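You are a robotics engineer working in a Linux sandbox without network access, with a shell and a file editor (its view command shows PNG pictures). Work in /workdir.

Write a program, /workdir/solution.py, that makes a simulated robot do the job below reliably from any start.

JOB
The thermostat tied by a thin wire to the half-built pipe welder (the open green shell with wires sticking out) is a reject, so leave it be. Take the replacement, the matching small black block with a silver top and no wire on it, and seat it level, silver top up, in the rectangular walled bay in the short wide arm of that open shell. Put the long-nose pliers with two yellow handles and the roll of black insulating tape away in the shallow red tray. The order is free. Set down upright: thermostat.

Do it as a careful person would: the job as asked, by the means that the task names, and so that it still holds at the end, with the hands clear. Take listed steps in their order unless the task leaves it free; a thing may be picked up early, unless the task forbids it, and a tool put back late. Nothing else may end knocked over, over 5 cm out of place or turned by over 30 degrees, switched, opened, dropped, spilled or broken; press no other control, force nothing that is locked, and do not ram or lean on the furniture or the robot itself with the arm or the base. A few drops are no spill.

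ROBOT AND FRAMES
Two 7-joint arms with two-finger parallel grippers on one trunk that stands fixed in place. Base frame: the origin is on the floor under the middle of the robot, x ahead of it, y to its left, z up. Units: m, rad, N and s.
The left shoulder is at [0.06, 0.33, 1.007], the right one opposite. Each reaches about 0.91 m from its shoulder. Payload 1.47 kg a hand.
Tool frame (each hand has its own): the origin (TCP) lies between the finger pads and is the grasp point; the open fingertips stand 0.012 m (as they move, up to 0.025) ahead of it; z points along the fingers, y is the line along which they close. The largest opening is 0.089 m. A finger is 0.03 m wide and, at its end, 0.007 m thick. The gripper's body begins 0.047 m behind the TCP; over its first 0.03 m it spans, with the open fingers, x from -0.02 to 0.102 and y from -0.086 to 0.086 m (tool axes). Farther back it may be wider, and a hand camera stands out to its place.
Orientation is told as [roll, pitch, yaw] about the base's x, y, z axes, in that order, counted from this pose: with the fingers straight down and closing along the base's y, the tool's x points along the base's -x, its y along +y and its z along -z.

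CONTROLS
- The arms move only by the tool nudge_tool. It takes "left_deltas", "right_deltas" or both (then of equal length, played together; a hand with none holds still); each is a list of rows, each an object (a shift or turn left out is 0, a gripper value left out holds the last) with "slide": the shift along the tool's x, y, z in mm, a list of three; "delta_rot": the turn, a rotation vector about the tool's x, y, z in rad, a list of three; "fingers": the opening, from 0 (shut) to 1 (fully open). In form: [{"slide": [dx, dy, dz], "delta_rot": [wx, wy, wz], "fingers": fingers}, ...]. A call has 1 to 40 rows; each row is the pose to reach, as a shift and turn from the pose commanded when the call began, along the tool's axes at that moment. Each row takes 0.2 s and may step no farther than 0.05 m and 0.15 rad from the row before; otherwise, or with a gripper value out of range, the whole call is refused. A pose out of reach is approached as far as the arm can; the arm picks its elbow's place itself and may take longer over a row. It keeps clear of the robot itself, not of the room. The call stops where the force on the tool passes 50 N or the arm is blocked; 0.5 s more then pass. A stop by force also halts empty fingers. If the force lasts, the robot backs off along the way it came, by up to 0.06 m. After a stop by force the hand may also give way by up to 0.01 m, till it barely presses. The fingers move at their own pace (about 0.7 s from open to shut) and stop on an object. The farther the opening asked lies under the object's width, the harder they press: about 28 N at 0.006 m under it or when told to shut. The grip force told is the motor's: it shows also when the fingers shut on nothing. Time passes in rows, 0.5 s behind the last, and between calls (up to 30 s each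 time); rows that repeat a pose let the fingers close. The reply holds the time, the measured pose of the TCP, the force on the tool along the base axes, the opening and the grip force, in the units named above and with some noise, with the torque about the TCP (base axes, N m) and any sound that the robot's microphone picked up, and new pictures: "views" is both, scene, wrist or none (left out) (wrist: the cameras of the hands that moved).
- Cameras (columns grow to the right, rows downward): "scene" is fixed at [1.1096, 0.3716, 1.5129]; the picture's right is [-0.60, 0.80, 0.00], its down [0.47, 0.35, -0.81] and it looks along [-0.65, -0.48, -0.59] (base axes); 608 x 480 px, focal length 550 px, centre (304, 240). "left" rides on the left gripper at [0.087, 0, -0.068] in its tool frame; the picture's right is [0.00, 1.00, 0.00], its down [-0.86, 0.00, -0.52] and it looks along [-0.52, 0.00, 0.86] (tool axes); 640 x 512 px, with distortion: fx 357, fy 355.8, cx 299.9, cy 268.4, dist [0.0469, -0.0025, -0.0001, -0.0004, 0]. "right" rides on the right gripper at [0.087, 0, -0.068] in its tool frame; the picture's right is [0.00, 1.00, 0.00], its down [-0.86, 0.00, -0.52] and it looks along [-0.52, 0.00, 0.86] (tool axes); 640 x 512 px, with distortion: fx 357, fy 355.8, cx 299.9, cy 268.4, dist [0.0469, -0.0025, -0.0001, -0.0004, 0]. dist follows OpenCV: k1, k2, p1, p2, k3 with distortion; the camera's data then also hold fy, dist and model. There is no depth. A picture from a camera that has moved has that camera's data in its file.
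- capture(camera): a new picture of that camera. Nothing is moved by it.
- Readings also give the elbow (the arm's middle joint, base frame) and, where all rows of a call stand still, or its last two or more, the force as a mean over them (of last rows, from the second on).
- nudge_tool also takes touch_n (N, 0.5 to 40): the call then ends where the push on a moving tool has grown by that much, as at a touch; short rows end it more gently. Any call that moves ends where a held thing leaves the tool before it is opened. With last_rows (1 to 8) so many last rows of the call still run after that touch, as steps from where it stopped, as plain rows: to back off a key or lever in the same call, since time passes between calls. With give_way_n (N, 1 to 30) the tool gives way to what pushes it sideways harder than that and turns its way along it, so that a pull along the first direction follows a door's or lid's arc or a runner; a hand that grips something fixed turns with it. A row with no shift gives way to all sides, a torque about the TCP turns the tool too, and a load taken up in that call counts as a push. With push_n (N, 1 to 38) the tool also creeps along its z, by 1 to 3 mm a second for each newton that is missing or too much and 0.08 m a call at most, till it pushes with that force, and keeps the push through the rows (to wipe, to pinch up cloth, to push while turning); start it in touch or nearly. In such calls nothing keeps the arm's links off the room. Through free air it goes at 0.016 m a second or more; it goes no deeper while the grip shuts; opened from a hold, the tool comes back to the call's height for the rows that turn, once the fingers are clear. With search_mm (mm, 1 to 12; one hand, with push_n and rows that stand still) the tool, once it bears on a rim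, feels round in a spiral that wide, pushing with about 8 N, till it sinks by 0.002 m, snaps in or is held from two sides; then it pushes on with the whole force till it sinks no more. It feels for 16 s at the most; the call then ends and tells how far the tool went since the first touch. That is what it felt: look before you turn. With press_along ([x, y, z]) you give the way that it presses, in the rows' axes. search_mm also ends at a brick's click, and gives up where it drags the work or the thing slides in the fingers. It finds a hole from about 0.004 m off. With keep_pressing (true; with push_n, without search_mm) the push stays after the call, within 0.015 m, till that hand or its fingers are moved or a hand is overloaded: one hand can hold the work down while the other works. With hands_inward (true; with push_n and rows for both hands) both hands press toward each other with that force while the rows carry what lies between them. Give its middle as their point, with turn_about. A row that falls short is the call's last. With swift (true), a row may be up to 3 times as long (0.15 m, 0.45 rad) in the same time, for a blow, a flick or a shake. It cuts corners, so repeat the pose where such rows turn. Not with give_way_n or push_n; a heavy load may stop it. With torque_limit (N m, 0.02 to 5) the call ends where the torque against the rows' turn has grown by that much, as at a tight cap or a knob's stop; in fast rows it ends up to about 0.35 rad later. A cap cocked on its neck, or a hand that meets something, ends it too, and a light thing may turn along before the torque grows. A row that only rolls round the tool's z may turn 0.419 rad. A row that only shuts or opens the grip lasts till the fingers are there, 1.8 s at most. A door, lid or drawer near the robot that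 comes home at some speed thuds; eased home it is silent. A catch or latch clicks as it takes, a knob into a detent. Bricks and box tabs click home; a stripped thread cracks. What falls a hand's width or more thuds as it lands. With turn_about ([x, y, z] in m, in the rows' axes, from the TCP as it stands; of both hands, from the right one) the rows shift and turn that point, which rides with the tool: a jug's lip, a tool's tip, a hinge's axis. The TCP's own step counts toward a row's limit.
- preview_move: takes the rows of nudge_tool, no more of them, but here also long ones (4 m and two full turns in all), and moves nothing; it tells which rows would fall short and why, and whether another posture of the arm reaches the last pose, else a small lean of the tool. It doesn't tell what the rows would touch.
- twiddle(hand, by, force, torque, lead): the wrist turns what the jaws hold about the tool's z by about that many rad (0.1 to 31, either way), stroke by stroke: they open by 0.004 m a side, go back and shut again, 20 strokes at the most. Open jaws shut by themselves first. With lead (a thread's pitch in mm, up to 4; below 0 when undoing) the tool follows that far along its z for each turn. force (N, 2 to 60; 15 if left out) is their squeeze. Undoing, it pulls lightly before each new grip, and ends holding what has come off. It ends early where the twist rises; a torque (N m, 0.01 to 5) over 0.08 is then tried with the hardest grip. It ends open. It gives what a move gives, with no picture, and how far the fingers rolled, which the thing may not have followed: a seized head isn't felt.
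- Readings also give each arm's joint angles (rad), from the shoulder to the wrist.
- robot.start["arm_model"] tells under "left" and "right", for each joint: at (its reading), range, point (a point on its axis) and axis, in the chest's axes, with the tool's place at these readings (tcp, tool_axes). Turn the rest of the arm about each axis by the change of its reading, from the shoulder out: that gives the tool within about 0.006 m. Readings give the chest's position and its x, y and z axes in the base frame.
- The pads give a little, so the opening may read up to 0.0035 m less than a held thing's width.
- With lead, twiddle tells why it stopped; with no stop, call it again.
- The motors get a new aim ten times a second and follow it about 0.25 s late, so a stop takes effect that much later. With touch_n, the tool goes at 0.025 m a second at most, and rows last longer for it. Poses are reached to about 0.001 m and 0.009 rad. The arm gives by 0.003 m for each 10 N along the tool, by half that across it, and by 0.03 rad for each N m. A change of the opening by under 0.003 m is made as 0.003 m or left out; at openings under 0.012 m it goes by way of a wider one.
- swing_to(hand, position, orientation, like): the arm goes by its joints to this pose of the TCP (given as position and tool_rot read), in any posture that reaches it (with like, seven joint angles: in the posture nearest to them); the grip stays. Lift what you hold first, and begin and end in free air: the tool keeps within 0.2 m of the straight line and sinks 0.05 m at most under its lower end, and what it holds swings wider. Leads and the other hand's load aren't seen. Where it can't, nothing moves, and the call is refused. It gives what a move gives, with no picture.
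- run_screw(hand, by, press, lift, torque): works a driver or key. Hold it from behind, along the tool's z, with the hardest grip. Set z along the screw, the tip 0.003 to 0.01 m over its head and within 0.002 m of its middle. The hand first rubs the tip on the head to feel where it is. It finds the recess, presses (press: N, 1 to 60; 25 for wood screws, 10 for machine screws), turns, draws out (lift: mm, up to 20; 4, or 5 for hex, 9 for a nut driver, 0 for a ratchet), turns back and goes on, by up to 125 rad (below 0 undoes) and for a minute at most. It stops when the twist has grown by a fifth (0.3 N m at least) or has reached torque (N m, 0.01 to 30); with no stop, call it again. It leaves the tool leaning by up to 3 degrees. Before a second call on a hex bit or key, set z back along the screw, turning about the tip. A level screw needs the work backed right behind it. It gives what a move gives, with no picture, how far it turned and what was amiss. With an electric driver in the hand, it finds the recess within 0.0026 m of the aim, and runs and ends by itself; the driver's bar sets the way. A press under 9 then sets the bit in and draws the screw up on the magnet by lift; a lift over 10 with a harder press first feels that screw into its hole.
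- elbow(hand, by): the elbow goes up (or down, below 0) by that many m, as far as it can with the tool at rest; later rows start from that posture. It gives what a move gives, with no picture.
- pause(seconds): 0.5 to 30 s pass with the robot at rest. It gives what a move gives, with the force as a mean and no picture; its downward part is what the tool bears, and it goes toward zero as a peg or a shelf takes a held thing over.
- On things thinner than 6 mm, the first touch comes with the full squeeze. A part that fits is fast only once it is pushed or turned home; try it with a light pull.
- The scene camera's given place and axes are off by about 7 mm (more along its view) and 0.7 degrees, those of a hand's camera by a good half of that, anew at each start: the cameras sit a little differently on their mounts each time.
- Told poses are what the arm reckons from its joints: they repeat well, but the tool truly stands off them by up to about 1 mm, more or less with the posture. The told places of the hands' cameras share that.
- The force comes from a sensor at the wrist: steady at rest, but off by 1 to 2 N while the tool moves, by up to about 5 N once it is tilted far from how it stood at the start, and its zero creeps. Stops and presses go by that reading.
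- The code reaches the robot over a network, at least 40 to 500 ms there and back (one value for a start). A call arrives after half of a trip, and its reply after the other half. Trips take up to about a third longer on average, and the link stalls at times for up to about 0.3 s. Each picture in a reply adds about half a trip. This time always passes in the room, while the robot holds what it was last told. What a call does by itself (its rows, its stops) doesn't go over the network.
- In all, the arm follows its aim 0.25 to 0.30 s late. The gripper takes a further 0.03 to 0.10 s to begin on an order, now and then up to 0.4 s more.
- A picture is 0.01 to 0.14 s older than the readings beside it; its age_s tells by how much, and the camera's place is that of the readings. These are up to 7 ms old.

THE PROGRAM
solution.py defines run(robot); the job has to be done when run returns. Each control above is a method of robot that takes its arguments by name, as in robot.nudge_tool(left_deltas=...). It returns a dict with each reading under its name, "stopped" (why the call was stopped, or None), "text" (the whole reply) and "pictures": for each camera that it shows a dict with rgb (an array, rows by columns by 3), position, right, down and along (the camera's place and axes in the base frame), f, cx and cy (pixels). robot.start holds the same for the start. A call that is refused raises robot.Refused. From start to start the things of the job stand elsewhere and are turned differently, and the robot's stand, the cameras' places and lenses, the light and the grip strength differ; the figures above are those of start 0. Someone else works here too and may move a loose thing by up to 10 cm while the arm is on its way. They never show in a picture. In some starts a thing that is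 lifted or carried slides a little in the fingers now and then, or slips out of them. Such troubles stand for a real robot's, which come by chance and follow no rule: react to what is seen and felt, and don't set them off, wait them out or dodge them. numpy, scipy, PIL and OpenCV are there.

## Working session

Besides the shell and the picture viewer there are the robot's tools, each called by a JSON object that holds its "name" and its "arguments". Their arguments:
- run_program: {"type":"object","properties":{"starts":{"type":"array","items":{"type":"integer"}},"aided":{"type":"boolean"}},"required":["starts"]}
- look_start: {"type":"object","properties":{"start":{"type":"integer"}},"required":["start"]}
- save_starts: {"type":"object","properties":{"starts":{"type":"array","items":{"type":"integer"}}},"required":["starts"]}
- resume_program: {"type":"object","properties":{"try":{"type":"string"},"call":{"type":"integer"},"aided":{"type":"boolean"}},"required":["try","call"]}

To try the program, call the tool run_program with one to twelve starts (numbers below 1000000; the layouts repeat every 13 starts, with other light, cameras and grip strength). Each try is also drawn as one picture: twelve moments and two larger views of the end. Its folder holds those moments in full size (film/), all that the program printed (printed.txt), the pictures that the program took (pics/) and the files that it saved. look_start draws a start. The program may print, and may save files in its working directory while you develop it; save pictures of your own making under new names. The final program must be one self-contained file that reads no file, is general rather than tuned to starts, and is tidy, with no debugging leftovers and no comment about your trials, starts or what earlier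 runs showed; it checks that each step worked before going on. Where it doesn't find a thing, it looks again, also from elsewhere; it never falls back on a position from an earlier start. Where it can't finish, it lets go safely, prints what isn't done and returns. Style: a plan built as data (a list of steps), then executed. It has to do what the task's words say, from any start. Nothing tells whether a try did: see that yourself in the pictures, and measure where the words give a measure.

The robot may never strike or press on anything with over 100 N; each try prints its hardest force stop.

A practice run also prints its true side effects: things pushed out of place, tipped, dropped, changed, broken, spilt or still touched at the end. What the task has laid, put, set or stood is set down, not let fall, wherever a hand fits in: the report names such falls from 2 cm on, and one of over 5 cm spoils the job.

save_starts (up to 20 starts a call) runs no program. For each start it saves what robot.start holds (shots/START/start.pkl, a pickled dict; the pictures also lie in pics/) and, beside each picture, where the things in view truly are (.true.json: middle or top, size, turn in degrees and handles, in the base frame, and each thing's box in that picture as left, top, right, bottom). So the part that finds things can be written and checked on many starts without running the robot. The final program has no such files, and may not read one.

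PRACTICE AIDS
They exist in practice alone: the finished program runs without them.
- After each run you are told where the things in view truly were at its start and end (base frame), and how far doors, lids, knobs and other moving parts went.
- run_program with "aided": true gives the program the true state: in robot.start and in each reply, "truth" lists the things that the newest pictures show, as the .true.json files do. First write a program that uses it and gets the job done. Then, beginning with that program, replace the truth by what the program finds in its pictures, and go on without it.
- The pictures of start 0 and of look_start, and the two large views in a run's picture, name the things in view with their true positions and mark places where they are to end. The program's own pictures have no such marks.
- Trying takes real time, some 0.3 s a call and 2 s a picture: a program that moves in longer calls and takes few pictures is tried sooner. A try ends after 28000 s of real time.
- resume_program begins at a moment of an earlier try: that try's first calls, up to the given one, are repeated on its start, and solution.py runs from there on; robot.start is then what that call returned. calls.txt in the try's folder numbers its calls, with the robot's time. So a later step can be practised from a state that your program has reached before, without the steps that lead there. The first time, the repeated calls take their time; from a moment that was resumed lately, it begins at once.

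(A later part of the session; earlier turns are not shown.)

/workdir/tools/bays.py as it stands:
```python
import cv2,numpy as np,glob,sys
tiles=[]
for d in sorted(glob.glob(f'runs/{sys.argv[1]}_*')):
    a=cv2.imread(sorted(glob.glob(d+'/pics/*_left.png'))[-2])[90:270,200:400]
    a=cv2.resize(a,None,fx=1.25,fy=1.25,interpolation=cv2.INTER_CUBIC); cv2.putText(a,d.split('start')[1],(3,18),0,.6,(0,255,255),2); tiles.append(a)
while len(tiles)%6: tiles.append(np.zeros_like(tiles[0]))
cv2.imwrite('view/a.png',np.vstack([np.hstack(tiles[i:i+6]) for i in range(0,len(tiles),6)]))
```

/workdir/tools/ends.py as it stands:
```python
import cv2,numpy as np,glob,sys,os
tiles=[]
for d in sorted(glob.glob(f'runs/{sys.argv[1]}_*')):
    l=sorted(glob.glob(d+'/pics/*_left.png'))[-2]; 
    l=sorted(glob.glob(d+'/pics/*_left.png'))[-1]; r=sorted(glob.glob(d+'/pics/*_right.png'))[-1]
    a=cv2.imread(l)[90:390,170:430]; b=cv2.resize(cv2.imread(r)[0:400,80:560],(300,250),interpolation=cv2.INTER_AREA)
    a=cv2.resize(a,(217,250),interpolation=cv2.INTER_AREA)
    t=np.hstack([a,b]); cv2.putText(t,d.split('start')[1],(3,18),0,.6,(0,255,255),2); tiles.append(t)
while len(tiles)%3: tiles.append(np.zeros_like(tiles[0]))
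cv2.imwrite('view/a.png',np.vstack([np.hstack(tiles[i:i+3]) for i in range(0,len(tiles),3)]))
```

```bash
cd /workdir && python tools/ends.py 065 && cp view/a.png view/ends.png && python tools/bays.py 065 && cp view/a.png view/bays.png
```

```text
(no output)
```

View /workdir/view/ends.png

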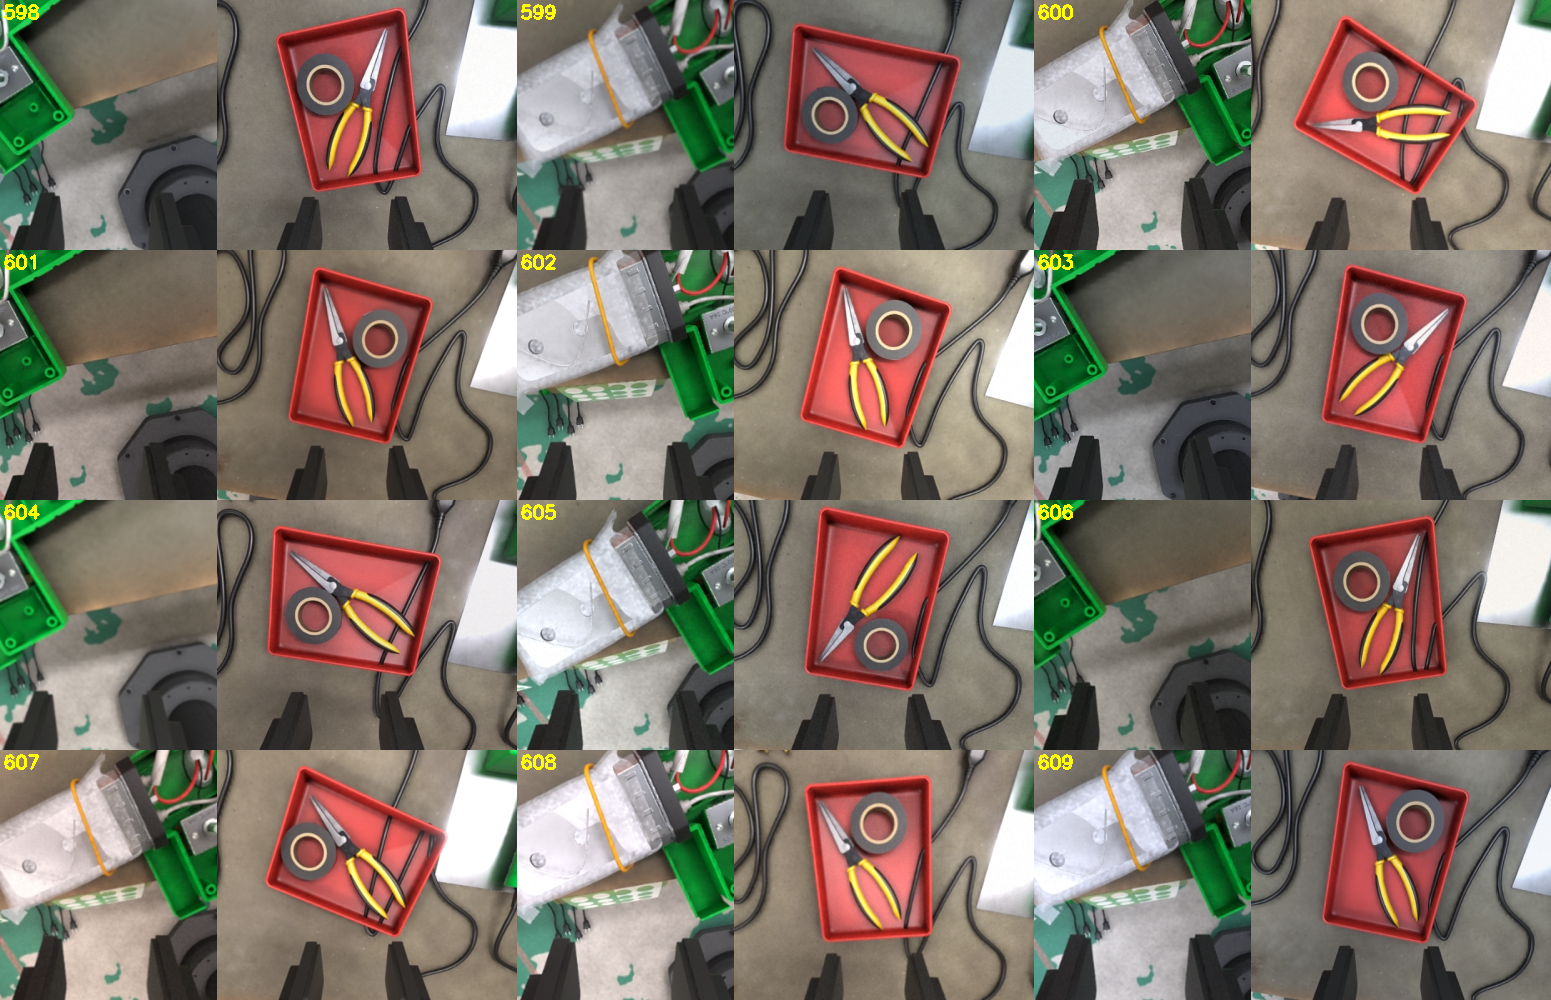

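View /workdir/view/bays.png

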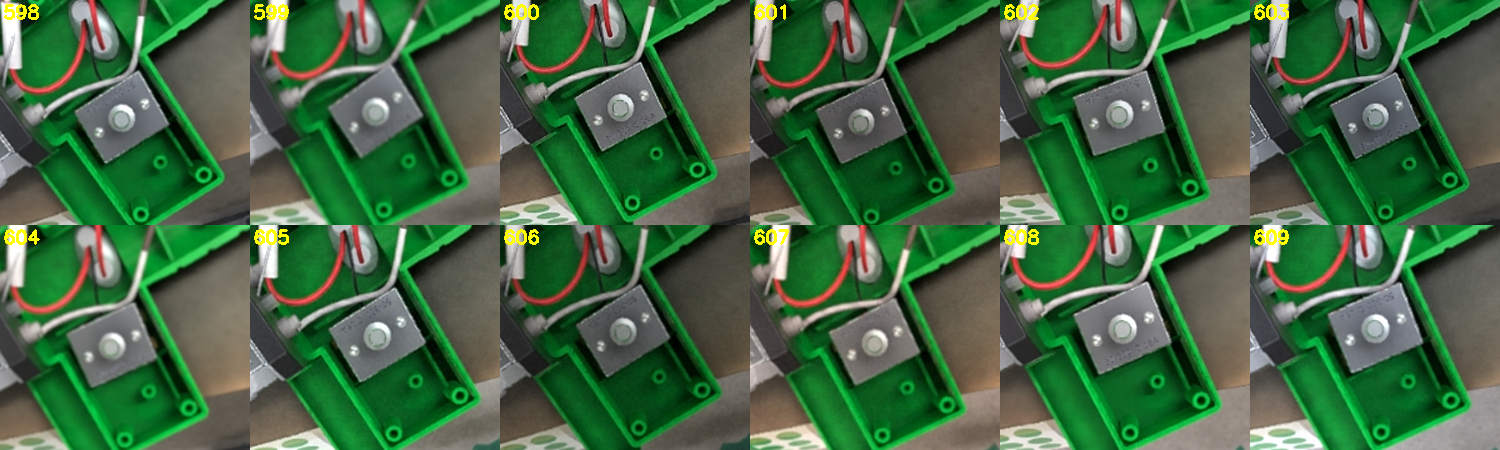

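{"name": "run_program", "arguments": {"starts": [610,611,612,613,614,615,617,618,619,620,621,623]}}

```text
start 610: the program ran to its end; ended at 269 s after 102 calls; force stops 0; side effects: none; picture: runs/066_start610/film.png
truly, at the start (base frame, m): spare thermostat middle [0.627, -0.084, 0.815], turned 163.0 degrees; thermostat bay of the half-built welder top [0.632, 0.229, 0.802], turned -73.0 degrees; long-nose pliers middle [0.684, -0.035, 0.805], turned -176.0 degrees; thermostat tray middle [0.835, -0.197, 0.821], turned 20.0 degrees; insulating tape middle [0.651, -0.21, 0.809], turned 38.0 degrees; cord brown core middle [0.667, 0.21, 0.823]; half-built pipe welder middle [0.639, 0.222, 0.82], turned -73.0 degrees; short red lamp lead middle [0.665, 0.247, 0.826]; rubber band middle [0.641, 0.295, 0.822]; short lead sleeve middle [0.669, 0.255, 0.829], turned -23.0 degrees; bubble wrap middle [0.638, 0.322, 0.82], its own corners [[0.642, 0.369, 0.817], [0.662, 0.295, 0.827], [0.68, 0.283, 0.826], [0.65, 0.365, 0.809]], 44% lying open; long-nose pliers moving arm middle [0.658, -0.058, 0.805], turned to 0.0 degrees (shut 0.0, open -14.0); taped sheet of dot stickers middle [0.582, 0.305, 0.754], its own corners [[0.568, 0.34, 0.72], [0.568, 0.27, 0.72], [0.598, 0.27, 0.788], [0.598, 0.34, 0.788]], 46% lying open; long red lamp lead middle [0.704, 0.224, 0.826]; cord blue core middle [0.715, 0.208, 0.823]; finished welder flex middle [0.755, -0.344, 0.808]
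truly, at the end (base frame, m): spare thermostat middle [0.631, 0.229, 0.817], turned 105.0 degrees; thermostat bay of the half-built welder top [0.632, 0.229, 0.802], turned -73.0 degrees; long-nose pliers middle [0.841, -0.187, 0.809], turned 146.0 degrees; thermostat tray middle [0.836, -0.196, 0.816], turned 21.0 degrees; insulating tape middle [0.828, -0.24, 0.821], turned -5.0 degrees; bubble wrap middle [0.644, 0.496, 0.813], its own corners [[0.648, 0.451, 0.819], [0.612, 0.519, 0.822], [0.605, 0.514, 0.808], [0.642, 0.451, 0.808]], 39% lying open; taped sheet of dot stickers middle [0.587, 0.41, 0.768], its own corners [[0.577, 0.43, 0.748], [0.577, 0.39, 0.748], [0.598, 0.39, 0.788], [0.598, 0.43, 0.788]], 53% lying open; bubble wrap middle [0.638, 0.322, 0.82], its own corners [[0.642, 0.369, 0.817], [0.662, 0.295, 0.827], [0.68, 0.283, 0.826], [0.65, 0.365, 0.809]], 44% lying open; rubber band middle [0.641, 0.295, 0.822]; steel stand foot middle [0.672, 0.423, 0.809], turned -63.0 degrees; taped sheet of dot stickers middle [0.582, 0.305, 0.754], its own corners [[0.568, 0.34, 0.72], [0.568, 0.27, 0.72], [0.598, 0.27, 0.788], [0.598, 0.34, 0.788]], 46% lying open; half-built pipe welder middle [0.639, 0.221, 0.82], turned -73.0 degrees; wide sleeve middle [0.693, 0.394, 0.801], turned -33.0 degrees; short lead sleeve middle [0.669, 0.255, 0.829], turned -23.0 degrees; short red lamp lead middle [0.665, 0.247, 0.826]; smoothing paddle middle [0.716, 0.474, 0.82], turned 44.0 degrees
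truly, parts that move: long-nose pliers moving arm turns from 0 (shut) to -14 (open) degrees: 0 at the start, -14 to 0 on the way, 0 at the end
seat the spare thermostat in the shell's bay: the fingers did not close on the thermostat; looking again
done: seat the spare thermostat in the shell's bay
done: put the insulating tape in the red tray
done: put the long-nose pliers in the red tray
done: leave the red tray where it stood

start 611: the program ran to its end; ended at 193 s after 78 calls; force stops 0; side effects: none; picture: runs/066_start611/film.png
truly, at the start (base frame, m): spare thermostat middle [0.547, -0.009, 0.815], turned 158.0 degrees; thermostat bay of the half-built welder top [0.532, 0.179, 0.802], turned -73.0 degrees; long-nose pliers middle [0.569, -0.096, 0.805], turned -162.0 degrees; thermostat tray middle [0.74, -0.25, 0.822], turned -75.0 degrees; insulating tape middle [0.558, -0.48, 0.809], turned -174.0 degrees; cord brown core middle [0.561, 0.157, 0.822]; long-nose pliers moving arm middle [0.549, -0.125, 0.805], turned to 0.0 degrees (shut 0.0, open -14.0); short red lamp lead middle [0.564, 0.197, 0.826]; short lead sleeve middle [0.569, 0.205, 0.829], turned -23.0 degrees; half-built pipe welder middle [0.539, 0.172, 0.82], turned -73.0 degrees; rubber band middle [0.541, 0.245, 0.822]; long red lamp lead middle [0.602, 0.166, 0.825]; cord blue core middle [0.609, 0.148, 0.822]
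truly, at the end (base frame, m): spare thermostat middle [0.531, 0.181, 0.817], turned 102.0 degrees; thermostat bay of the half-built welder top [0.532, 0.179, 0.802], turned -73.0 degrees; long-nose pliers middle [0.731, -0.232, 0.81], turned -136.0 degrees; thermostat tray middle [0.742, -0.255, 0.817], turned -76.0 degrees; insulating tape middle [0.784, -0.255, 0.816], turned 171.0 degrees; bubble wrap middle [0.544, 0.447, 0.813], its own corners [[0.548, 0.401, 0.819], [0.512, 0.469, 0.822], [0.505, 0.464, 0.808], [0.542, 0.401, 0.808]], 39% lying open; wrapped heating plate middle [0.545, 0.454, 0.811], turned 118.0 degrees; steel stand foot middle [0.572, 0.373, 0.809], turned -63.0 degrees; taped sheet of dot stickers middle [0.487, 0.36, 0.768], its own corners [[0.477, 0.38, 0.748], [0.477, 0.34, 0.748], [0.498, 0.34, 0.788], [0.498, 0.38, 0.788]], 53% lying open; bubble wrap middle [0.538, 0.272, 0.82], its own corners [[0.542, 0.319, 0.817], [0.562, 0.245, 0.827], [0.58, 0.233, 0.826], [0.55, 0.315, 0.809]], 44% lying open; flat heat sink middle [0.618, 0.408, 0.808], turned 36.0 degrees; smoothing paddle middle [0.616, 0.424, 0.82], turned 44.0 degrees; wide sleeve middle [0.593, 0.344, 0.801], turned -33.0 degrees; rubber band middle [0.541, 0.245, 0.822]; solder wire middle [0.644, 0.375, 0.82]; bossed heat sink middle [0.633, 0.374, 0.809], turned 45.0 degrees
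truly, parts that move: long-nose pliers moving arm turns from 0 (shut) to -14 (open) degrees: 0 at the start, -14 to 0 on the way, 0 at the end; finished welder dial turns from 0 (shut) to 240 (open) degrees: 0 at the start, 0 to 0 on the way, 0 at the end
done: seat the spare thermostat in the shell's bay
done: put the insulating tape in the red tray
done: put the long-nose pliers in the red tray
done: leave the red tray where it stood

start 612: the program ran to its end; ended at 239 s after 86 calls; force stops 0; side effects: none; picture: runs/066_start612/film.png
truly, at the start (base frame, m): spare thermostat middle [0.586, -0.013, 0.815], turned 55.0 degrees; thermostat bay of the half-built welder top [0.582, 0.229, 0.802], turned -73.0 degrees; long-nose pliers middle [0.642, -0.078, 0.805], turned -178.0 degrees; thermostat tray middle [0.8, -0.188, 0.818], turned -1.0 degrees; insulating tape middle [0.721, -0.316, 0.813], turned 125.0 degrees; cord brown core middle [0.611, 0.207, 0.822]; long-nose pliers moving arm middle [0.615, -0.1, 0.805], turned to 0.0 degrees (shut 0.0, open -14.0); short red lamp lead middle [0.615, 0.247, 0.826]; half-built pipe welder middle [0.589, 0.222, 0.82], turned -73.0 degrees; short lead sleeve middle [0.619, 0.255, 0.829], turned -23.0 degrees; rubber band middle [0.591, 0.295, 0.822]; bubble wrap middle [0.588, 0.322, 0.82], its own corners [[0.592, 0.369, 0.817], [0.612, 0.295, 0.827], [0.63, 0.283, 0.826], [0.6, 0.365, 0.809]], 44% lying open; long red lamp lead middle [0.652, 0.216, 0.825]; cord blue core middle [0.659, 0.197, 0.823]; splice sleeve middle [0.668, 0.213, 0.827], turned -23.0 degrees; taped sheet of dot stickers middle [0.532, 0.305, 0.754], its own corners [[0.518, 0.34, 0.72], [0.518, 0.27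, 0.72], [0.548, 0.27, 0.788], [0.548, 0.34, 0.788]], 46% lying open
truly, at the end (base frame, m): spare thermostat middle [0.582, 0.227, 0.817], turned -79.0 degrees; thermostat bay of the half-built welder top [0.582, 0.229, 0.802], turned -73.0 degrees; long-nose pliers middle [0.799, -0.183, 0.814], turned -119.0 degrees; thermostat tray middle [0.8, -0.188, 0.818], turned -1.0 degrees; insulating tape middle [0.779, -0.151, 0.815], turned 68.0 degrees; bubble wrap middle [0.594, 0.496, 0.813], its own corners [[0.598, 0.451, 0.819], [0.562, 0.519, 0.822], [0.555, 0.514, 0.808], [0.592, 0.451, 0.808]], 39% lying open; wrapped heating plate middle [0.595, 0.504, 0.811], turned 118.0 degrees; taped sheet of dot stickers middle [0.537, 0.41, 0.768], its own corners [[0.527, 0.43, 0.748], [0.527, 0.39, 0.748], [0.548, 0.39, 0.788], [0.548, 0.43, 0.788]], 53% lying open; bubble wrap middle [0.588, 0.322, 0.82], its own corners [[0.592, 0.369, 0.817], [0.612, 0.295, 0.827], [0.63, 0.283, 0.826], [0.6, 0.365, 0.809]], 44% lying open; steel stand foot middle [0.622, 0.423, 0.809], turned -63.0 degrees; rubber band middle [0.591, 0.295, 0.822]; half-built pipe welder middle [0.589, 0.222, 0.82], turned -73.0 degrees; flat heat sink middle [0.65, 0.535, 0.808], turned 45.0 degrees; taped sheet of dot stickers middle [0.532, 0.305, 0.754], its own corners [[0.518, 0.34, 0.72], [0.518, 0.27, 0.72], [0.548, 0.27, 0.788], [0.548, 0.34, 0.788]], 46% lying open; flat heat sink middle [0.668, 0.458, 0.808], turned 36.0 degrees; short lead sleeve middle [0.619, 0.255, 0.829], turned -23.0 degrees
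truly, parts that move: long-nose pliers moving arm turns from 0 (shut) to -14 (open) degrees: 0 at the start, -14 to 0 on the way, 0 at the end
put the long-nose pliers in the red tray: the right arm stopped in row 6 (right hand): the held thing left the tool; the commanded pose is now the measured one; looking again
done: seat the spare thermostat in the shell's bay
done: put the insulating tape in the red tray
done: put the long-nose pliers in the red tray
done: leave the red tray where it stood

start 613: the program ran to its end; ended at 277 s after 121 calls; force stops 0; side effects: none; picture: runs/066_start613/film.png
truly, at the start (base frame, m): spare thermostat middle [0.532, 0.051, 0.815], turned -93.0 degrees; thermostat bay of the half-built welder top [0.532, 0.229, 0.802], turned -73.0 degrees; long-nose pliers middle [0.621, -0.081, 0.805], turned 179.0 degrees; thermostat tray middle [0.718, -0.213, 0.817], turned -20.0 degrees; insulating tape middle [0.569, -0.4, 0.809], turned -118.0 degrees; cord brown core middle [0.561, 0.207, 0.822]; cord grommet middle [0.616, 0.106, 0.808], turned -76.0 degrees; cord blue core middle [0.609, 0.197, 0.823]; long red lamp lead middle [0.602, 0.216, 0.825]; splice sleeve middle [0.618, 0.213, 0.827], turned -23.0 degrees; short red lamp lead middle [0.565, 0.247, 0.826]; black lamp link middle [0.555, 0.231, 0.813]; short lead sleeve middle [0.569, 0.255, 0.829], turned -23.0 degrees; wide sleeve middle [0.637, 0.128, 0.801], turned -137.0 degrees; half-built pipe welder middle [0.539, 0.222, 0.82], turned -73.0 degrees; wide sleeve middle [0.649, 0.149, 0.801], turned -14.0 degrees
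truly, at the end (base frame, m): spare thermostat middle [0.531, 0.228, 0.817], turned -76.0 degrees; thermostat bay of the half-built welder top [0.532, 0.229, 0.802], turned -73.0 degrees; long-nose pliers middle [0.711, -0.205, 0.814], turned -138.0 degrees; thermostat tray middle [0.716, -0.211, 0.818], turned -20.0 degrees; insulating tape middle [0.701, -0.165, 0.815], turned -170.0 degrees; rubber band middle [0.536, 0.521, 0.814]; bubble wrap middle [0.544, 0.497, 0.813], its own corners [[0.548, 0.451, 0.819], [0.512, 0.519, 0.822], [0.505, 0.514, 0.808], [0.542, 0.451, 0.808]], 39% lying open; wrapped heating plate middle [0.545, 0.504, 0.811], turned 118.0 degrees; bubble wrap middle [0.538, 0.322, 0.82], its own corners [[0.542, 0.369, 0.817], [0.562, 0.295, 0.827], [0.58, 0.283, 0.826], [0.55, 0.365, 0.809]], 44% lying open; steel stand foot middle [0.572, 0.423, 0.809], turned -63.0 degrees; taped sheet of dot stickers middle [0.487, 0.41, 0.768], its own corners [[0.477, 0.43, 0.748], [0.477, 0.39, 0.748], [0.498, 0.39, 0.788], [0.498, 0.43, 0.788]], 53% lying open; rubber band middle [0.541, 0.295, 0.822]; flat heat sink middle [0.6, 0.535, 0.808], turned 45.0 degrees; flat heat sink middle [0.618, 0.458, 0.808], turned 36.0 degrees; half-built pipe welder middle [0.539, 0.222, 0.82], turned -73.0 degrees; smoothing paddle middle [0.616, 0.474, 0.82], turned 44.0 degrees
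truly, parts that move: long-nose pliers moving arm turns from 0 (shut) to -14 (open) degrees: 0 at the start, -14 to 0 on the way, 0 at the end; finished welder dial turns from 0 (shut) to 240 (open) degrees: 0 at the start, 0 to 0 on the way, 0 at the end
seat the spare thermostat in the shell's bay: the fingers did not close on the thermostat; looking again
put the long-nose pliers in the red tray: the tray is no longer where it was; looking again
done: seat the spare thermostat in the shell's bay
done: put the insulating tape in the red tray
done: put the long-nose pliers in the red tray
done: leave the red tray where it stood

start 614: the program ran to its end; ended at 307 s after 130 calls; force stops 0; side effects: none; picture: runs/066_start614/film.png
truly, at the start (base frame, m): spare thermostat middle [0.609, -0.002, 0.815], turned 71.0 degrees; thermostat bay of the half-built welder top [0.582, 0.229, 0.802], turned -73.0 degrees; long-nose pliers middle [0.642, -0.078, 0.805], turned -178.0 degrees; thermostat tray middle [0.768, -0.172, 0.817], turned -91.0 degrees; insulating tape middle [0.629, -0.291, 0.809], turned 126.0 degrees; cord brown core middle [0.611, 0.207, 0.822]; black lamp link middle [0.605, 0.231, 0.813]; short red lamp lead middle [0.615, 0.247, 0.826]; half-built pipe welder middle [0.589, 0.222, 0.82], turned -73.0 degrees; short lead sleeve middle [0.619, 0.255, 0.829], turned -23.0 degrees; rubber band middle [0.591, 0.295, 0.822]; long red lamp lead middle [0.652, 0.216, 0.825]; cord blue core middle [0.659, 0.197, 0.823]; bubble wrap middle [0.588, 0.322, 0.82], its own corners [[0.592, 0.369, 0.817], [0.612, 0.295, 0.827], [0.63, 0.283, 0.826], [0.6, 0.365, 0.809]], 44% lying open; splice sleeve middle [0.668,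 0.213, 0.827], turned -23.0 degrees; cord grommet middle [0.666, 0.106, 0.808], turned -76.0 degrees
truly, at the end (base frame, m): spare thermostat middle [0.581, 0.23, 0.817], turned 103.0 degrees; thermostat bay of the half-built welder top [0.582, 0.229, 0.802], turned -73.0 degrees; long-nose pliers middle [0.77, -0.174, 0.809], turned -150.0 degrees; thermostat tray middle [0.768, -0.173, 0.815], turned -91.0 degrees; insulating tape middle [0.807, -0.205, 0.813], turned 142.0 degrees; bubble wrap middle [0.594, 0.496, 0.813], its own corners [[0.598, 0.451, 0.819], [0.562, 0.519, 0.822], [0.555, 0.514, 0.808], [0.592, 0.451, 0.808]], 39% lying open; wrapped heating plate middle [0.595, 0.504, 0.811], turned 118.0 degrees; taped sheet of dot stickers middle [0.537, 0.41, 0.768], its own corners [[0.527, 0.43, 0.748], [0.527, 0.39, 0.748], [0.548, 0.39, 0.788], [0.548, 0.43, 0.788]], 53% lying open; bubble wrap middle [0.588, 0.322, 0.82], its own corners [[0.592, 0.369, 0.817], [0.612, 0.295, 0.827], [0.63, 0.283, 0.826], [0.6, 0.365, 0.809]], 44% lying open; steel stand foot middle [0.622, 0.423, 0.809], turned -63.0 degrees; rubber band middle [0.591, 0.295, 0.822]; wide sleeve middle [0.643, 0.394, 0.801], turned -33.0 degrees; half-built pipe welder middle [0.589, 0.222, 0.82], turned -73.0 degrees; flat heat sink middle [0.65, 0.535, 0.808], turned 45.0 degrees; taped sheet of dot stickers middle [0.532, 0.305, 0.754], its own corners [[0.518, 0.34, 0.72], [0.518, 0.27, 0.72], [0.548, 0.27, 0.788], [0.548, 0.34, 0.788]], 46% lying open; flat heat sink middle [0.668, 0.458, 0.808], turned 36.0 degrees
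truly, parts that move: long-nose pliers moving arm turns from 0 (shut) to -14 (open) degrees: 0 at the start, -14 to 0 on the way, 0 at the end; finished welder dial turns from 0 (shut) to 240 (open) degrees: 0 at the start, 0 to 0 on the way, 0 at the end
put the long-nose pliers in the red tray: the right arm stopped in row 3 (right hand): the held thing left the tool; the commanded pose is now the measured one; looking again
put the long-nose pliers in the red tray: the right arm stopped in row 4 (right hand): the held thing left the tool; the commanded pose is now the measured one; looking again
done: seat the spare thermostat in the shell's bay
done: put the insulating tape in the red tray
done: put the long-nose pliers in the red tray
done: leave the red tray where it stood

start 615: the program ran to its end; ended at 217 s after 89 calls; force stops 0; side effects: none; picture: runs/066_start615/film.png
truly, at the start (base frame, m): spare thermostat middle [0.66, 0.03, 0.815], turned 73.0 degrees; thermostat bay of the half-built welder top [0.632, 0.279, 0.802], turned -73.0 degrees; long-nose pliers middle [0.692, -0.028, 0.805], turned -178.0 degrees; thermostat tray middle [0.818, -0.122, 0.817], turned -91.0 degrees; insulating tape middle [0.676, -0.203, 0.809], turned -59.0 degrees; long-nose pliers moving arm middle [0.665, -0.05, 0.805], turned to 0.0 degrees (shut 0.0, open -14.0); cord brown core middle [0.661, 0.257, 0.822]; finished welder flex middle [0.755, -0.296, 0.805]; short red lamp lead middle [0.665, 0.297, 0.826]; half-built pipe welder middle [0.639, 0.272, 0.82], turned -73.0 degrees; short lead sleeve middle [0.669, 0.305, 0.829], turned -23.0 degrees; rubber band middle [0.641, 0.345, 0.822]
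truly, at the end (base frame, m): spare thermostat middle [0.631, 0.28, 0.817], turned 104.0 degrees; thermostat bay of the half-built welder top [0.632, 0.279, 0.802], turned -73.0 degrees; long-nose pliers middle [0.814, -0.102, 0.809], turned -154.0 degrees; thermostat tray middle [0.817, -0.122, 0.815], turned -91.0 degrees; insulating tape middle [0.861, -0.134, 0.813], turned -61.0 degrees; bubble wrap middle [0.638, 0.372, 0.82], its own corners [[0.642, 0.419, 0.817], [0.662, 0.345, 0.827], [0.68, 0.333, 0.826], [0.65, 0.415, 0.809]], 44% lying open; taped sheet of dot stickers middle [0.587, 0.46, 0.768], its own corners [[0.577, 0.48, 0.748], [0.577, 0.44, 0.748], [0.598, 0.44, 0.788], [0.598, 0.48, 0.788]], 53% lying open; rubber band middle [0.641, 0.345, 0.822]; taped sheet of dot stickers middle [0.582, 0.355, 0.754], its own corners [[0.568, 0.39, 0.72], [0.568, 0.32, 0.72], [0.598, 0.32, 0.788], [0.598, 0.39, 0.788]], 46% lying open; half-built pipe welder middle [0.639, 0.272, 0.82], turned -73.0 degrees; short lead sleeve middle [0.669, 0.305, 0.829], turned -23.0 degrees; short red lamp lead middle [0.665, 0.297, 0.826]; black lamp link middle [0.655, 0.281, 0.813]; thermostat capillary middle [0.703, 0.313, 0.823]; cord brown core middle [0.673, 0.257, 0.823]; solder wire middle [0.744, 0.475, 0.82]
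truly, parts that move: long-nose pliers moving arm turns from 0 (shut) to -14 (open) degrees: 0 at the start, -14 to 0 on the way, 0 at the end; finished welder dial turns from 0 (shut) to 240 (open) degrees: 0 at the start, 0 to 0 on the way, 0 at the end
put the long-nose pliers in the red tray: the right arm stopped in row 6 (right hand): the held thing left the tool; the commanded pose is now the measured one; looking again
done: seat the spare thermostat in the shell's bay
done: put the insulating tape in the red tray
done: put the long-nose pliers in the red tray
done: leave the red tray where it stood

start 617: the program ran to its end; ended at 211 s after 81 calls; force stops 0; side effects: none; picture: runs/066_start617/film.png
truly, at the start (base frame, m): spare thermostat middle [0.521, 0.041, 0.815], turned 55.0 degrees; thermostat bay of the half-built welder top [0.532, 0.229, 0.802], turned -73.0 degrees; long-nose pliers middle [0.592, -0.078, 0.805], turned -178.0 degrees; thermostat tray middle [0.763, -0.188, 0.819], turned 2.0 degrees; insulating tape middle [0.541, -0.158, 0.809], turned 4.0 degrees; long-nose pliers moving arm middle [0.565, -0.1, 0.805], turned to 0.0 degrees (shut 0.0, open -14.0); cord brown core middle [0.561, 0.207, 0.822]; black lamp link middle [0.555, 0.231, 0.813]; short red lamp lead middle [0.565, 0.247, 0.826]; short lead sleeve middle [0.569, 0.255, 0.829], turned -23.0 degrees; half-built pipe welder middle [0.539, 0.222, 0.82], turned -73.0 degrees; long red lamp lead middle [0.602, 0.216, 0.825]; rubber band middle [0.541, 0.295, 0.822]; cord blue core middle [0.609, 0.197, 0.823]; finished welder flex middle [0.65, -0.351, 0.806]; splice sleeve middle [0.618, 0.213, 0.827], turned -23.0 degrees
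truly, at the end (base frame, m): spare thermostat middle [0.532, 0.227, 0.817], turned -78.0 degrees; thermostat bay of the half-built welder top [0.532, 0.229, 0.802], turned -73.0 degrees; long-nose pliers middle [0.766, -0.183, 0.811], turned -114.0 degrees; thermostat tray middle [0.763, -0.188, 0.815], turned 2.0 degrees; insulating tape middle [0.745, -0.152, 0.813], turned 32.0 degrees; rubber band middle [0.536, 0.521, 0.814]; bubble wrap middle [0.544, 0.497, 0.813], its own corners [[0.548, 0.451, 0.819], [0.512, 0.519, 0.822], [0.505, 0.514, 0.808], [0.542, 0.451, 0.808]], 39% lying open; wrapped heating plate middle [0.545, 0.504, 0.811], turned 118.0 degrees; bubble wrap middle [0.538, 0.322, 0.82], its own corners [[0.542, 0.369, 0.817], [0.562, 0.295, 0.827], [0.58, 0.283, 0.826], [0.55, 0.365, 0.809]], 44% lying open; steel stand foot middle [0.572, 0.423, 0.809], turned -63.0 degrees; taped sheet of dot stickers middle [0.487, 0.41, 0.768], its own corners [[0.477, 0.43, 0.748], [0.477, 0.39, 0.748], [0.498, 0.39, 0.788], [0.498, 0.43, 0.788]], 53% lying open; rubber band middle [0.541, 0.295, 0.822]; wide sleeve middle [0.593, 0.394, 0.801], turned -33.0 degrees; flat heat sink middle [0.6, 0.535, 0.808], turned 45.0 degrees; flat heat sink middle [0.618, 0.458, 0.808], turned 36.0 degrees; half-built pipe welder middle [0.539, 0.222, 0.82], turned -73.0 degrees
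truly, parts that move: long-nose pliers moving arm turns from 0 (shut) to -14 (open) degrees: 0 at the start, -14 to 0 on the way, 0 at the end; finished welder dial turns from 0 (shut) to 240 (open) degrees: 0 at the start, 0 to 0 on the way, 0 at the end
put the insulating tape in the red tray: the tape is no longer where it was; looking again
done: seat the spare thermostat in the shell's bay
done: put the insulating tape in the red tray
done: put the long-nose pliers in the red tray
done: leave the red tray where it stood

start 618: the program ran to its end; ended at 252 s after 89 calls; force stops 0; side effects: none; picture: runs/066_start618/film.png
truly, at the start (base frame, m): spare thermostat middle [0.633, -0.05, 0.815], turned 75.0 degrees; thermostat bay of the half-built welder top [0.582, 0.179, 0.802], turned -73.0 degrees; long-nose pliers middle [0.731, -0.138, 0.805], turned -4.0 degrees; thermostat tray middle [0.768, -0.224, 0.817], turned -92.0 degrees; insulating tape middle [0.602, -0.255, 0.809], turned -144.0 degrees; cord brown core middle [0.611, 0.157, 0.822]; rubber band middle [0.591, 0.245, 0.822]; short red lamp lead middle [0.614, 0.197, 0.826]; half-built pipe welder middle [0.589, 0.172, 0.82], turned -73.0 degrees; short lead sleeve middle [0.619, 0.205, 0.829], turned -23.0 degrees; black lamp link middle [0.605, 0.181, 0.813]; bubble wrap middle [0.588, 0.272, 0.82], its own corners [[0.592, 0.319, 0.817], [0.612, 0.245, 0.827], [0.63, 0.233, 0.826], [0.6, 0.315, 0.809]], 44% lying open; long red lamp lead middle [0.652, 0.166, 0.825]; cord blue core middle [0.659, 0.147, 0.823]; thermostat capillary middle [0.653, 0.213, 0.823]; splice sleeve middle [0.668, 0.163, 0.827], turned -23.0 degrees
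truly, at the end (base frame, m): spare thermostat middle [0.58, 0.18, 0.817], turned 105.0 degrees; thermostat bay of the half-built welder top [0.582, 0.179, 0.802], turned -73.0 degrees; long-nose pliers middle [0.765, -0.219, 0.809], turned -31.0 degrees; thermostat tray middle [0.768, -0.224, 0.815], turned -92.0 degrees; insulating tape middle [0.73, -0.242, 0.813], turned -116.0 degrees; bubble wrap middle [0.594, 0.446, 0.813], its own corners [[0.598, 0.401, 0.819], [0.562, 0.469, 0.822], [0.555, 0.464, 0.808], [0.592, 0.401, 0.808]], 39% lying open; wrapped heating plate middle [0.595, 0.454, 0.811], turned 118.0 degrees; taped sheet of dot stickers middle [0.537, 0.36, 0.768], its own corners [[0.527, 0.38, 0.748], [0.527, 0.34, 0.748], [0.548, 0.34, 0.788], [0.548, 0.38, 0.788]], 53% lying open; steel stand foot middle [0.622, 0.373, 0.809], turned -63.0 degrees; bubble wrap middle [0.588, 0.272, 0.82], its own corners [[0.592, 0.319, 0.817], [0.612, 0.245, 0.827], [0.63, 0.233, 0.826], [0.6, 0.315, 0.809]], 44% lying open; flat heat sink middle [0.65, 0.485, 0.808], turned 45.0 degrees; bare heating plate middle [0.615, 0.6, 0.809], turned -4.0 degrees; rubber band middle [0.591, 0.245, 0.822]; flat heat sink middle [0.668, 0.408, 0.808], turned 36.0 degrees; wide sleeve middle [0.643, 0.344, 0.801], turned -33.0 degrees; smoothing paddle middle [0.666, 0.424, 0.82], turned 44.0 degrees
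truly, parts that move: long-nose pliers moving arm turns from 0 (shut) to -14 (open) degrees: 0 at the start, -14 to 0 on the way, 0 at the end
done: seat the spare thermostat in the shell's bay
done: put the insulating tape in the red tray
done: put the long-nose pliers in the red tray
done: leave the red tray where it stood

start 619: the program ran to its end; ended at 266 s after 103 calls; force stops 0; side effects: none; picture: runs/066_start619/film.png
truly, at the start (base frame, m): spare thermostat middle [0.578, -0.063, 0.815], turned 166.0 degrees; thermostat bay of the half-built welder top [0.582, 0.179, 0.802], turned -73.0 degrees; long-nose pliers middle [0.642, -0.128, 0.805], turned -178.0 degrees; thermostat tray middle [0.779, -0.251, 0.819], turned -79.0 degrees; insulating tape middle [0.62, -0.349, 0.81], turned 102.0 degrees; cord brown core middle [0.611, 0.157, 0.822]; short red lamp lead middle [0.614, 0.197, 0.826]; short lead sleeve middle [0.619, 0.205, 0.829], turned -23.0 degrees; half-built pipe welder middle [0.589, 0.172, 0.82], turned -73.0 degrees; rubber band middle [0.591, 0.245, 0.822]; long red lamp lead middle [0.652, 0.166, 0.825]; cord blue core middle [0.659, 0.147, 0.823]; bubble wrap middle [0.588, 0.272, 0.82], its own corners [[0.592, 0.319, 0.817], [0.612, 0.245, 0.827], [0.63, 0.233, 0.826], [0.6, 0.315, 0.809]], 44% lying open; splice sleeve middle [0.668, 0.163, 0.827], turned -23.0 degrees; cord grommet middle [0.666, 0.056, 0.808], turned -76.0 degrees; thermostat capillary middle [0.653, 0.213, 0.823]
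truly, at the end (base frame, m): spare thermostat middle [0.581, 0.178, 0.817], turned 103.0 degrees; thermostat bay of the half-built welder top [0.582, 0.179, 0.802], turned -73.0 degrees; long-nose pliers middle [0.77, -0.25, 0.809], turned 160.0 degrees; thermostat tray middle [0.768, -0.252, 0.815], turned -79.0 degrees; insulating tape middle [0.8, -0.22, 0.814], turned 70.0 degrees; taped sheet of dot stickers middle [0.537, 0.36, 0.768], its own corners [[0.527, 0.38, 0.748], [0.527, 0.34, 0.748], [0.548, 0.34, 0.788], [0.548, 0.38, 0.788]], 53% lying open; steel stand foot middle [0.622, 0.373, 0.809], turned -63.0 degrees; bubble wrap middle [0.588, 0.272, 0.82], its own corners [[0.592, 0.319, 0.817], [0.612, 0.245, 0.827], [0.63, 0.233, 0.826], [0.6, 0.315, 0.809]], 44% lying open; rubber band middle [0.591, 0.245, 0.822]; solder wire middle [0.694, 0.375, 0.82]; taped sheet of dot stickers middle [0.532, 0.255, 0.754], its own corners [[0.518, 0.29, 0.72], [0.518, 0.22, 0.72], [0.548, 0.22, 0.788], [0.548, 0.29, 0.788]], 46% lying open; half-built pipe welder middle [0.589, 0.172, 0.82], turned -73.0 degrees; finished welder flex middle [0.698, -0.396, 0.805]; short lead sleeve middle [0.619, 0.205, 0.829], turned -23.0 degrees; short red lamp lead middle [0.614, 0.197, 0.826]; black lamp link middle [0.606, 0.181, 0.814]
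truly, parts that move: long-nose pliers moving arm turns from 0 (shut) to -14 (open) degrees: 0 at the start, -14 to 0 on the way, 0 at the end
seat the spare thermostat in the shell's bay: the fingers did not close on the thermostat; looking again
put the insulating tape in the red tray: the tray is no longer where it was; looking again
done: seat the spare thermostat in the shell's bay
done: put the insulating tape in the red tray
done: put the long-nose pliers in the red tray
done: leave the red tray where it stood

start 620: the program ran to its end; ended at 212 s after 89 calls; force stops 0; side effects: none; picture: runs/066_start620/film.png
truly, at the start (base frame, m): spare thermostat middle [0.58, -0.03, 0.815], turned -165.0 degrees; thermostat bay of the half-built welder top [0.582, 0.229, 0.802], turned -73.0 degrees; long-nose pliers middle [0.642, -0.078, 0.805], turned -178.0 degrees; thermostat tray middle [0.778, -0.219, 0.82], turned -14.0 degrees; insulating tape middle [0.599, -0.28, 0.809], turned 18.0 degrees; cord brown core middle [0.611, 0.207, 0.822]; short red lamp lead middle [0.615, 0.247, 0.826]; short lead sleeve middle [0.619, 0.255, 0.829], turned -23.0 degrees; half-built pipe welder middle [0.589, 0.222, 0.82], turned -73.0 degrees; long red lamp lead middle [0.652, 0.216, 0.825]; cord blue core middle [0.659, 0.197, 0.823]; rubber band middle [0.591, 0.295, 0.822]; cord grommet middle [0.666, 0.106, 0.808], turned -76.0 degrees; long-nose pliers moving arm middle [0.615, -0.1, 0.805], turned to 0.0 degrees (shut 0.0, open -14.0); splice sleeve middle [0.668, 0.213, 0.827], turned -23.0 degrees
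truly, at the end (base frame, m): spare thermostat middle [0.582, 0.229, 0.817], turned 98.0 degrees; thermostat bay of the half-built welder top [0.582, 0.229, 0.802], turned -73.0 degrees; long-nose pliers middle [0.778, -0.211, 0.816], turned -137.0 degrees; thermostat tray middle [0.78, -0.215, 0.819], turned -15.0 degrees; insulating tape middle [0.775, -0.171, 0.818], turned 76.0 degrees; bubble wrap middle [0.594, 0.496, 0.813], its own corners [[0.598, 0.451, 0.819], [0.562, 0.519, 0.822], [0.555, 0.514, 0.808], [0.592, 0.451, 0.808]], 39% lying open; wrapped heating plate middle [0.595, 0.504, 0.811], turned 118.0 degrees; taped sheet of dot stickers middle [0.537, 0.41, 0.768], its own corners [[0.527, 0.43, 0.748], [0.527, 0.39, 0.748], [0.548, 0.39, 0.788], [0.548, 0.43, 0.788]], 53% lying open; bubble wrap middle [0.588, 0.322, 0.82], its own corners [[0.592, 0.369, 0.817], [0.612, 0.295, 0.827], [0.63, 0.283, 0.826], [0.6, 0.365, 0.809]], 44% lying open; steel stand foot middle [0.622, 0.423, 0.809], turned -63.0 degrees; rubber band middle [0.591, 0.295, 0.822]; half-built pipe welder middle [0.589, 0.222, 0.82], turned -73.0 degrees; flat heat sink middle [0.65, 0.535, 0.808], turned 45.0 degrees; taped sheet of dot stickers middle [0.532, 0.305, 0.754], its own corners [[0.518, 0.34, 0.72], [0.518, 0.27, 0.72], [0.548, 0.27, 0.788], [0.548, 0.34, 0.788]], 46% lying open; flat heat sink middle [0.668, 0.458, 0.808], turned 36.0 degrees; short lead sleeve middle [0.619, 0.255, 0.829], turned -23.0 degrees
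truly, parts that move: long-nose pliers moving arm turns from 0 (shut) to -14 (open) degrees: 0 at the start, -14 to 0 on the way, 0 at the end
put the long-nose pliers in the red tray: the right arm stopped in row 11 (right hand): the held thing left the tool; the commanded pose is now the measured one; looking again
done: seat the spare thermostat in the shell's bay
done: put the insulating tape in the red tray
done: put the long-nose pliers in the red tray
done: leave the red tray where it stood

start 621: the program ran to its end; ended at 197 s after 80 calls; force stops 0; side effects: none; picture: runs/066_start621/film.png
truly, at the start (base frame, m): spare thermostat middle [0.657, 0.002, 0.815], turned -28.0 degrees; thermostat bay of the half-built welder top [0.632, 0.229, 0.802], turned -73.0 degrees; long-nose pliers middle [0.746, -0.066, 0.805], turned 174.0 degrees; thermostat tray middle [0.849, -0.18, 0.819], turned 104.0 degrees; insulating tape middle [0.63, -0.216, 0.809], turned 73.0 degrees; cord brown core middle [0.661, 0.207, 0.822]; half-built pipe welder middle [0.639, 0.222, 0.82], turned -73.0 degrees; rubber band middle [0.641, 0.295, 0.822]; short red lamp lead middle [0.665, 0.247, 0.826]; short lead sleeve middle [0.669, 0.255, 0.829], turned -23.0 degrees; bubble wrap middle [0.638, 0.322, 0.82], its own corners [[0.642, 0.369, 0.817], [0.662, 0.295, 0.827], [0.68, 0.283, 0.826], [0.65, 0.365, 0.809]], 44% lying open; taped sheet of dot stickers middle [0.582, 0.305, 0.754], its own corners [[0.568, 0.34, 0.72], [0.568, 0.27, 0.72], [0.598, 0.27, 0.788], [0.598, 0.34, 0.788]], 46% lying open; long red lamp lead middle [0.702, 0.216, 0.825]
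truly, at the end (base frame, m): spare thermostat middle [0.632, 0.226, 0.817], turned -76.0 degrees; thermostat bay of the half-built welder top [0.632, 0.229, 0.802], turned -73.0 degrees; long-nose pliers middle [0.84, -0.159, 0.81], turned -140.0 degrees; thermostat tray middle [0.849, -0.181, 0.816], turned 105.0 degrees; insulating tape middle [0.896, -0.179, 0.814], turned 72.0 degrees; rubber band middle [0.636, 0.521, 0.814]; bubble wrap middle [0.644, 0.496, 0.813], its own corners [[0.648, 0.451, 0.819], [0.612, 0.519, 0.822], [0.605, 0.514, 0.808], [0.642, 0.451, 0.808]], 39% lying open; taped sheet of dot stickers middle [0.587, 0.41, 0.768], its own corners [[0.577, 0.43, 0.748], [0.577, 0.39, 0.748], [0.598, 0.39, 0.788], [0.598, 0.43, 0.788]], 53% lying open; wrapped heating plate middle [0.645, 0.504, 0.811], turned 118.0 degrees; bubble wrap middle [0.638, 0.322, 0.82], its own corners [[0.642, 0.369, 0.817], [0.662, 0.295, 0.827], [0.68, 0.283, 0.826], [0.65, 0.365, 0.809]], 44% lying open; rubber band middle [0.641, 0.295, 0.822]; steel stand foot middle [0.672, 0.423, 0.809], turned -63.0 degrees; taped sheet of dot stickers middle [0.582, 0.305, 0.754], its own corners [[0.568, 0.34, 0.72], [0.568, 0.27, 0.72], [0.598, 0.27, 0.788], [0.598, 0.34, 0.788]], 46% lying open; half-built pipe welder middle [0.639, 0.221, 0.82], turned -73.0 degrees; flat heat sink middle [0.7, 0.535, 0.808], turned 45.0 degrees; short lead sleeve middle [0.669, 0.255, 0.829], turned -23.0 degrees
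truly, parts that move: long-nose pliers moving arm turns from 0 (shut) to -14 (open) degrees: 0 at the start, -14 to 0 on the way, 0 at the end; finished welder dial turns from 0 (shut) to 240 (open) degrees: 0 at the start, 0 to 0 on the way, 0 at the end
done: seat the spare thermostat in the shell's bay
done: put the insulating tape in the red tray
done: put the long-nose pliers in the red tray
done: leave the red tray where it stood

start 623: the program ran to its end; ended at 243 s after 96 calls; force stops 0; side effects: none; picture: runs/066_start623/film.png
truly, at the start (base frame, m): spare thermostat middle [0.627, -0.084, 0.815], turned 163.0 degrees; thermostat bay of the half-built welder top [0.632, 0.229, 0.802], turned -73.0 degrees; long-nose pliers middle [0.684, -0.035, 0.805], turned -176.0 degrees; thermostat tray middle [0.835, -0.197, 0.821], turned 20.0 degrees; insulating tape middle [0.651, -0.21, 0.809], turned 38.0 degrees; long-nose pliers moving arm middle [0.658, -0.058, 0.805], turned to 0.0 degrees (shut 0.0, open -14.0); cord brown core middle [0.667, 0.21, 0.823]; half-built pipe welder middle [0.639, 0.222, 0.82], turned -73.0 degrees; short red lamp lead middle [0.665, 0.247, 0.826]; short lead sleeve middle [0.669, 0.255, 0.829], turned -23.0 degrees; rubber band middle [0.641, 0.295, 0.822]; bubble wrap middle [0.638, 0.322, 0.82], its own corners [[0.642, 0.369, 0.817], [0.662, 0.295, 0.827], [0.68, 0.283, 0.826], [0.65, 0.365, 0.809]], 44% lying open; finished welder flex middle [0.755, -0.344, 0.808]; long red lamp lead middle [0.704, 0.224, 0.826]
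truly, at the end (base frame, m): spare thermostat middle [0.631, 0.23, 0.817], turned 104.0 degrees; thermostat bay of the half-built welder top [0.632, 0.229, 0.802], turned -73.0 degrees; long-nose pliers middle [0.842, -0.187, 0.81], turned 145.0 degrees; thermostat tray middle [0.835, -0.197, 0.816], turned 20.0 degrees; insulating tape middle [0.827, -0.242, 0.822], turned -6.0 degrees; bubble wrap middle [0.644, 0.496, 0.813], its own corners [[0.648, 0.451, 0.819], [0.612, 0.519, 0.822], [0.605, 0.514, 0.808], [0.642, 0.451, 0.808]], 39% lying open; taped sheet of dot stickers middle [0.587, 0.41, 0.768], its own corners [[0.577, 0.43, 0.748], [0.577, 0.39, 0.748], [0.598, 0.39, 0.788], [0.598, 0.43, 0.788]], 53% lying open; wrapped heating plate middle [0.645, 0.504, 0.811], turned 118.0 degrees; bubble wrap middle [0.638, 0.322, 0.82], its own corners [[0.642, 0.369, 0.817], [0.662, 0.295, 0.827], [0.68, 0.283, 0.826], [0.65, 0.365, 0.809]], 44% lying open; rubber band middle [0.641, 0.295, 0.822]; steel stand foot middle [0.672, 0.423, 0.809], turned -63.0 degrees; taped sheet of dot stickers middle [0.582, 0.305, 0.754], its own corners [[0.568, 0.34, 0.72], [0.568, 0.27, 0.72], [0.598, 0.27, 0.788], [0.598, 0.34, 0.788]], 46% lying open; half-built pipe welder middle [0.639, 0.222, 0.82], turned -73.0 degrees; wide sleeve middle [0.693, 0.394, 0.801], turned -33.0 degrees; short lead sleeve middle [0.669, 0.255, 0.829], turned -23.0 degrees; short red lamp lead middle [0.665, 0.247, 0.826]
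truly, parts that move: long-nose pliers moving arm turns from 0 (shut) to -14 (open) degrees: 0 at the start, -14 to 0 on the way, 0 at the end; meter mode key slides from 0 (shut) to 2 (open) mm: -0 at the start, -0 to -0 on the way, -0 at the end; finished welder dial turns from 0 (shut) to 240 (open) degrees: 0 at the start, 0 to 0 on the way, 0 at the end
seat the spare thermostat in the shell's bay: the thermostat is no longer where it was; looking again
done: seat the spare thermostat in the shell's bay
done: put the insulating tape in the red tray
done: put the long-nose pliers in the red tray
done: leave the red tray where it stood
```

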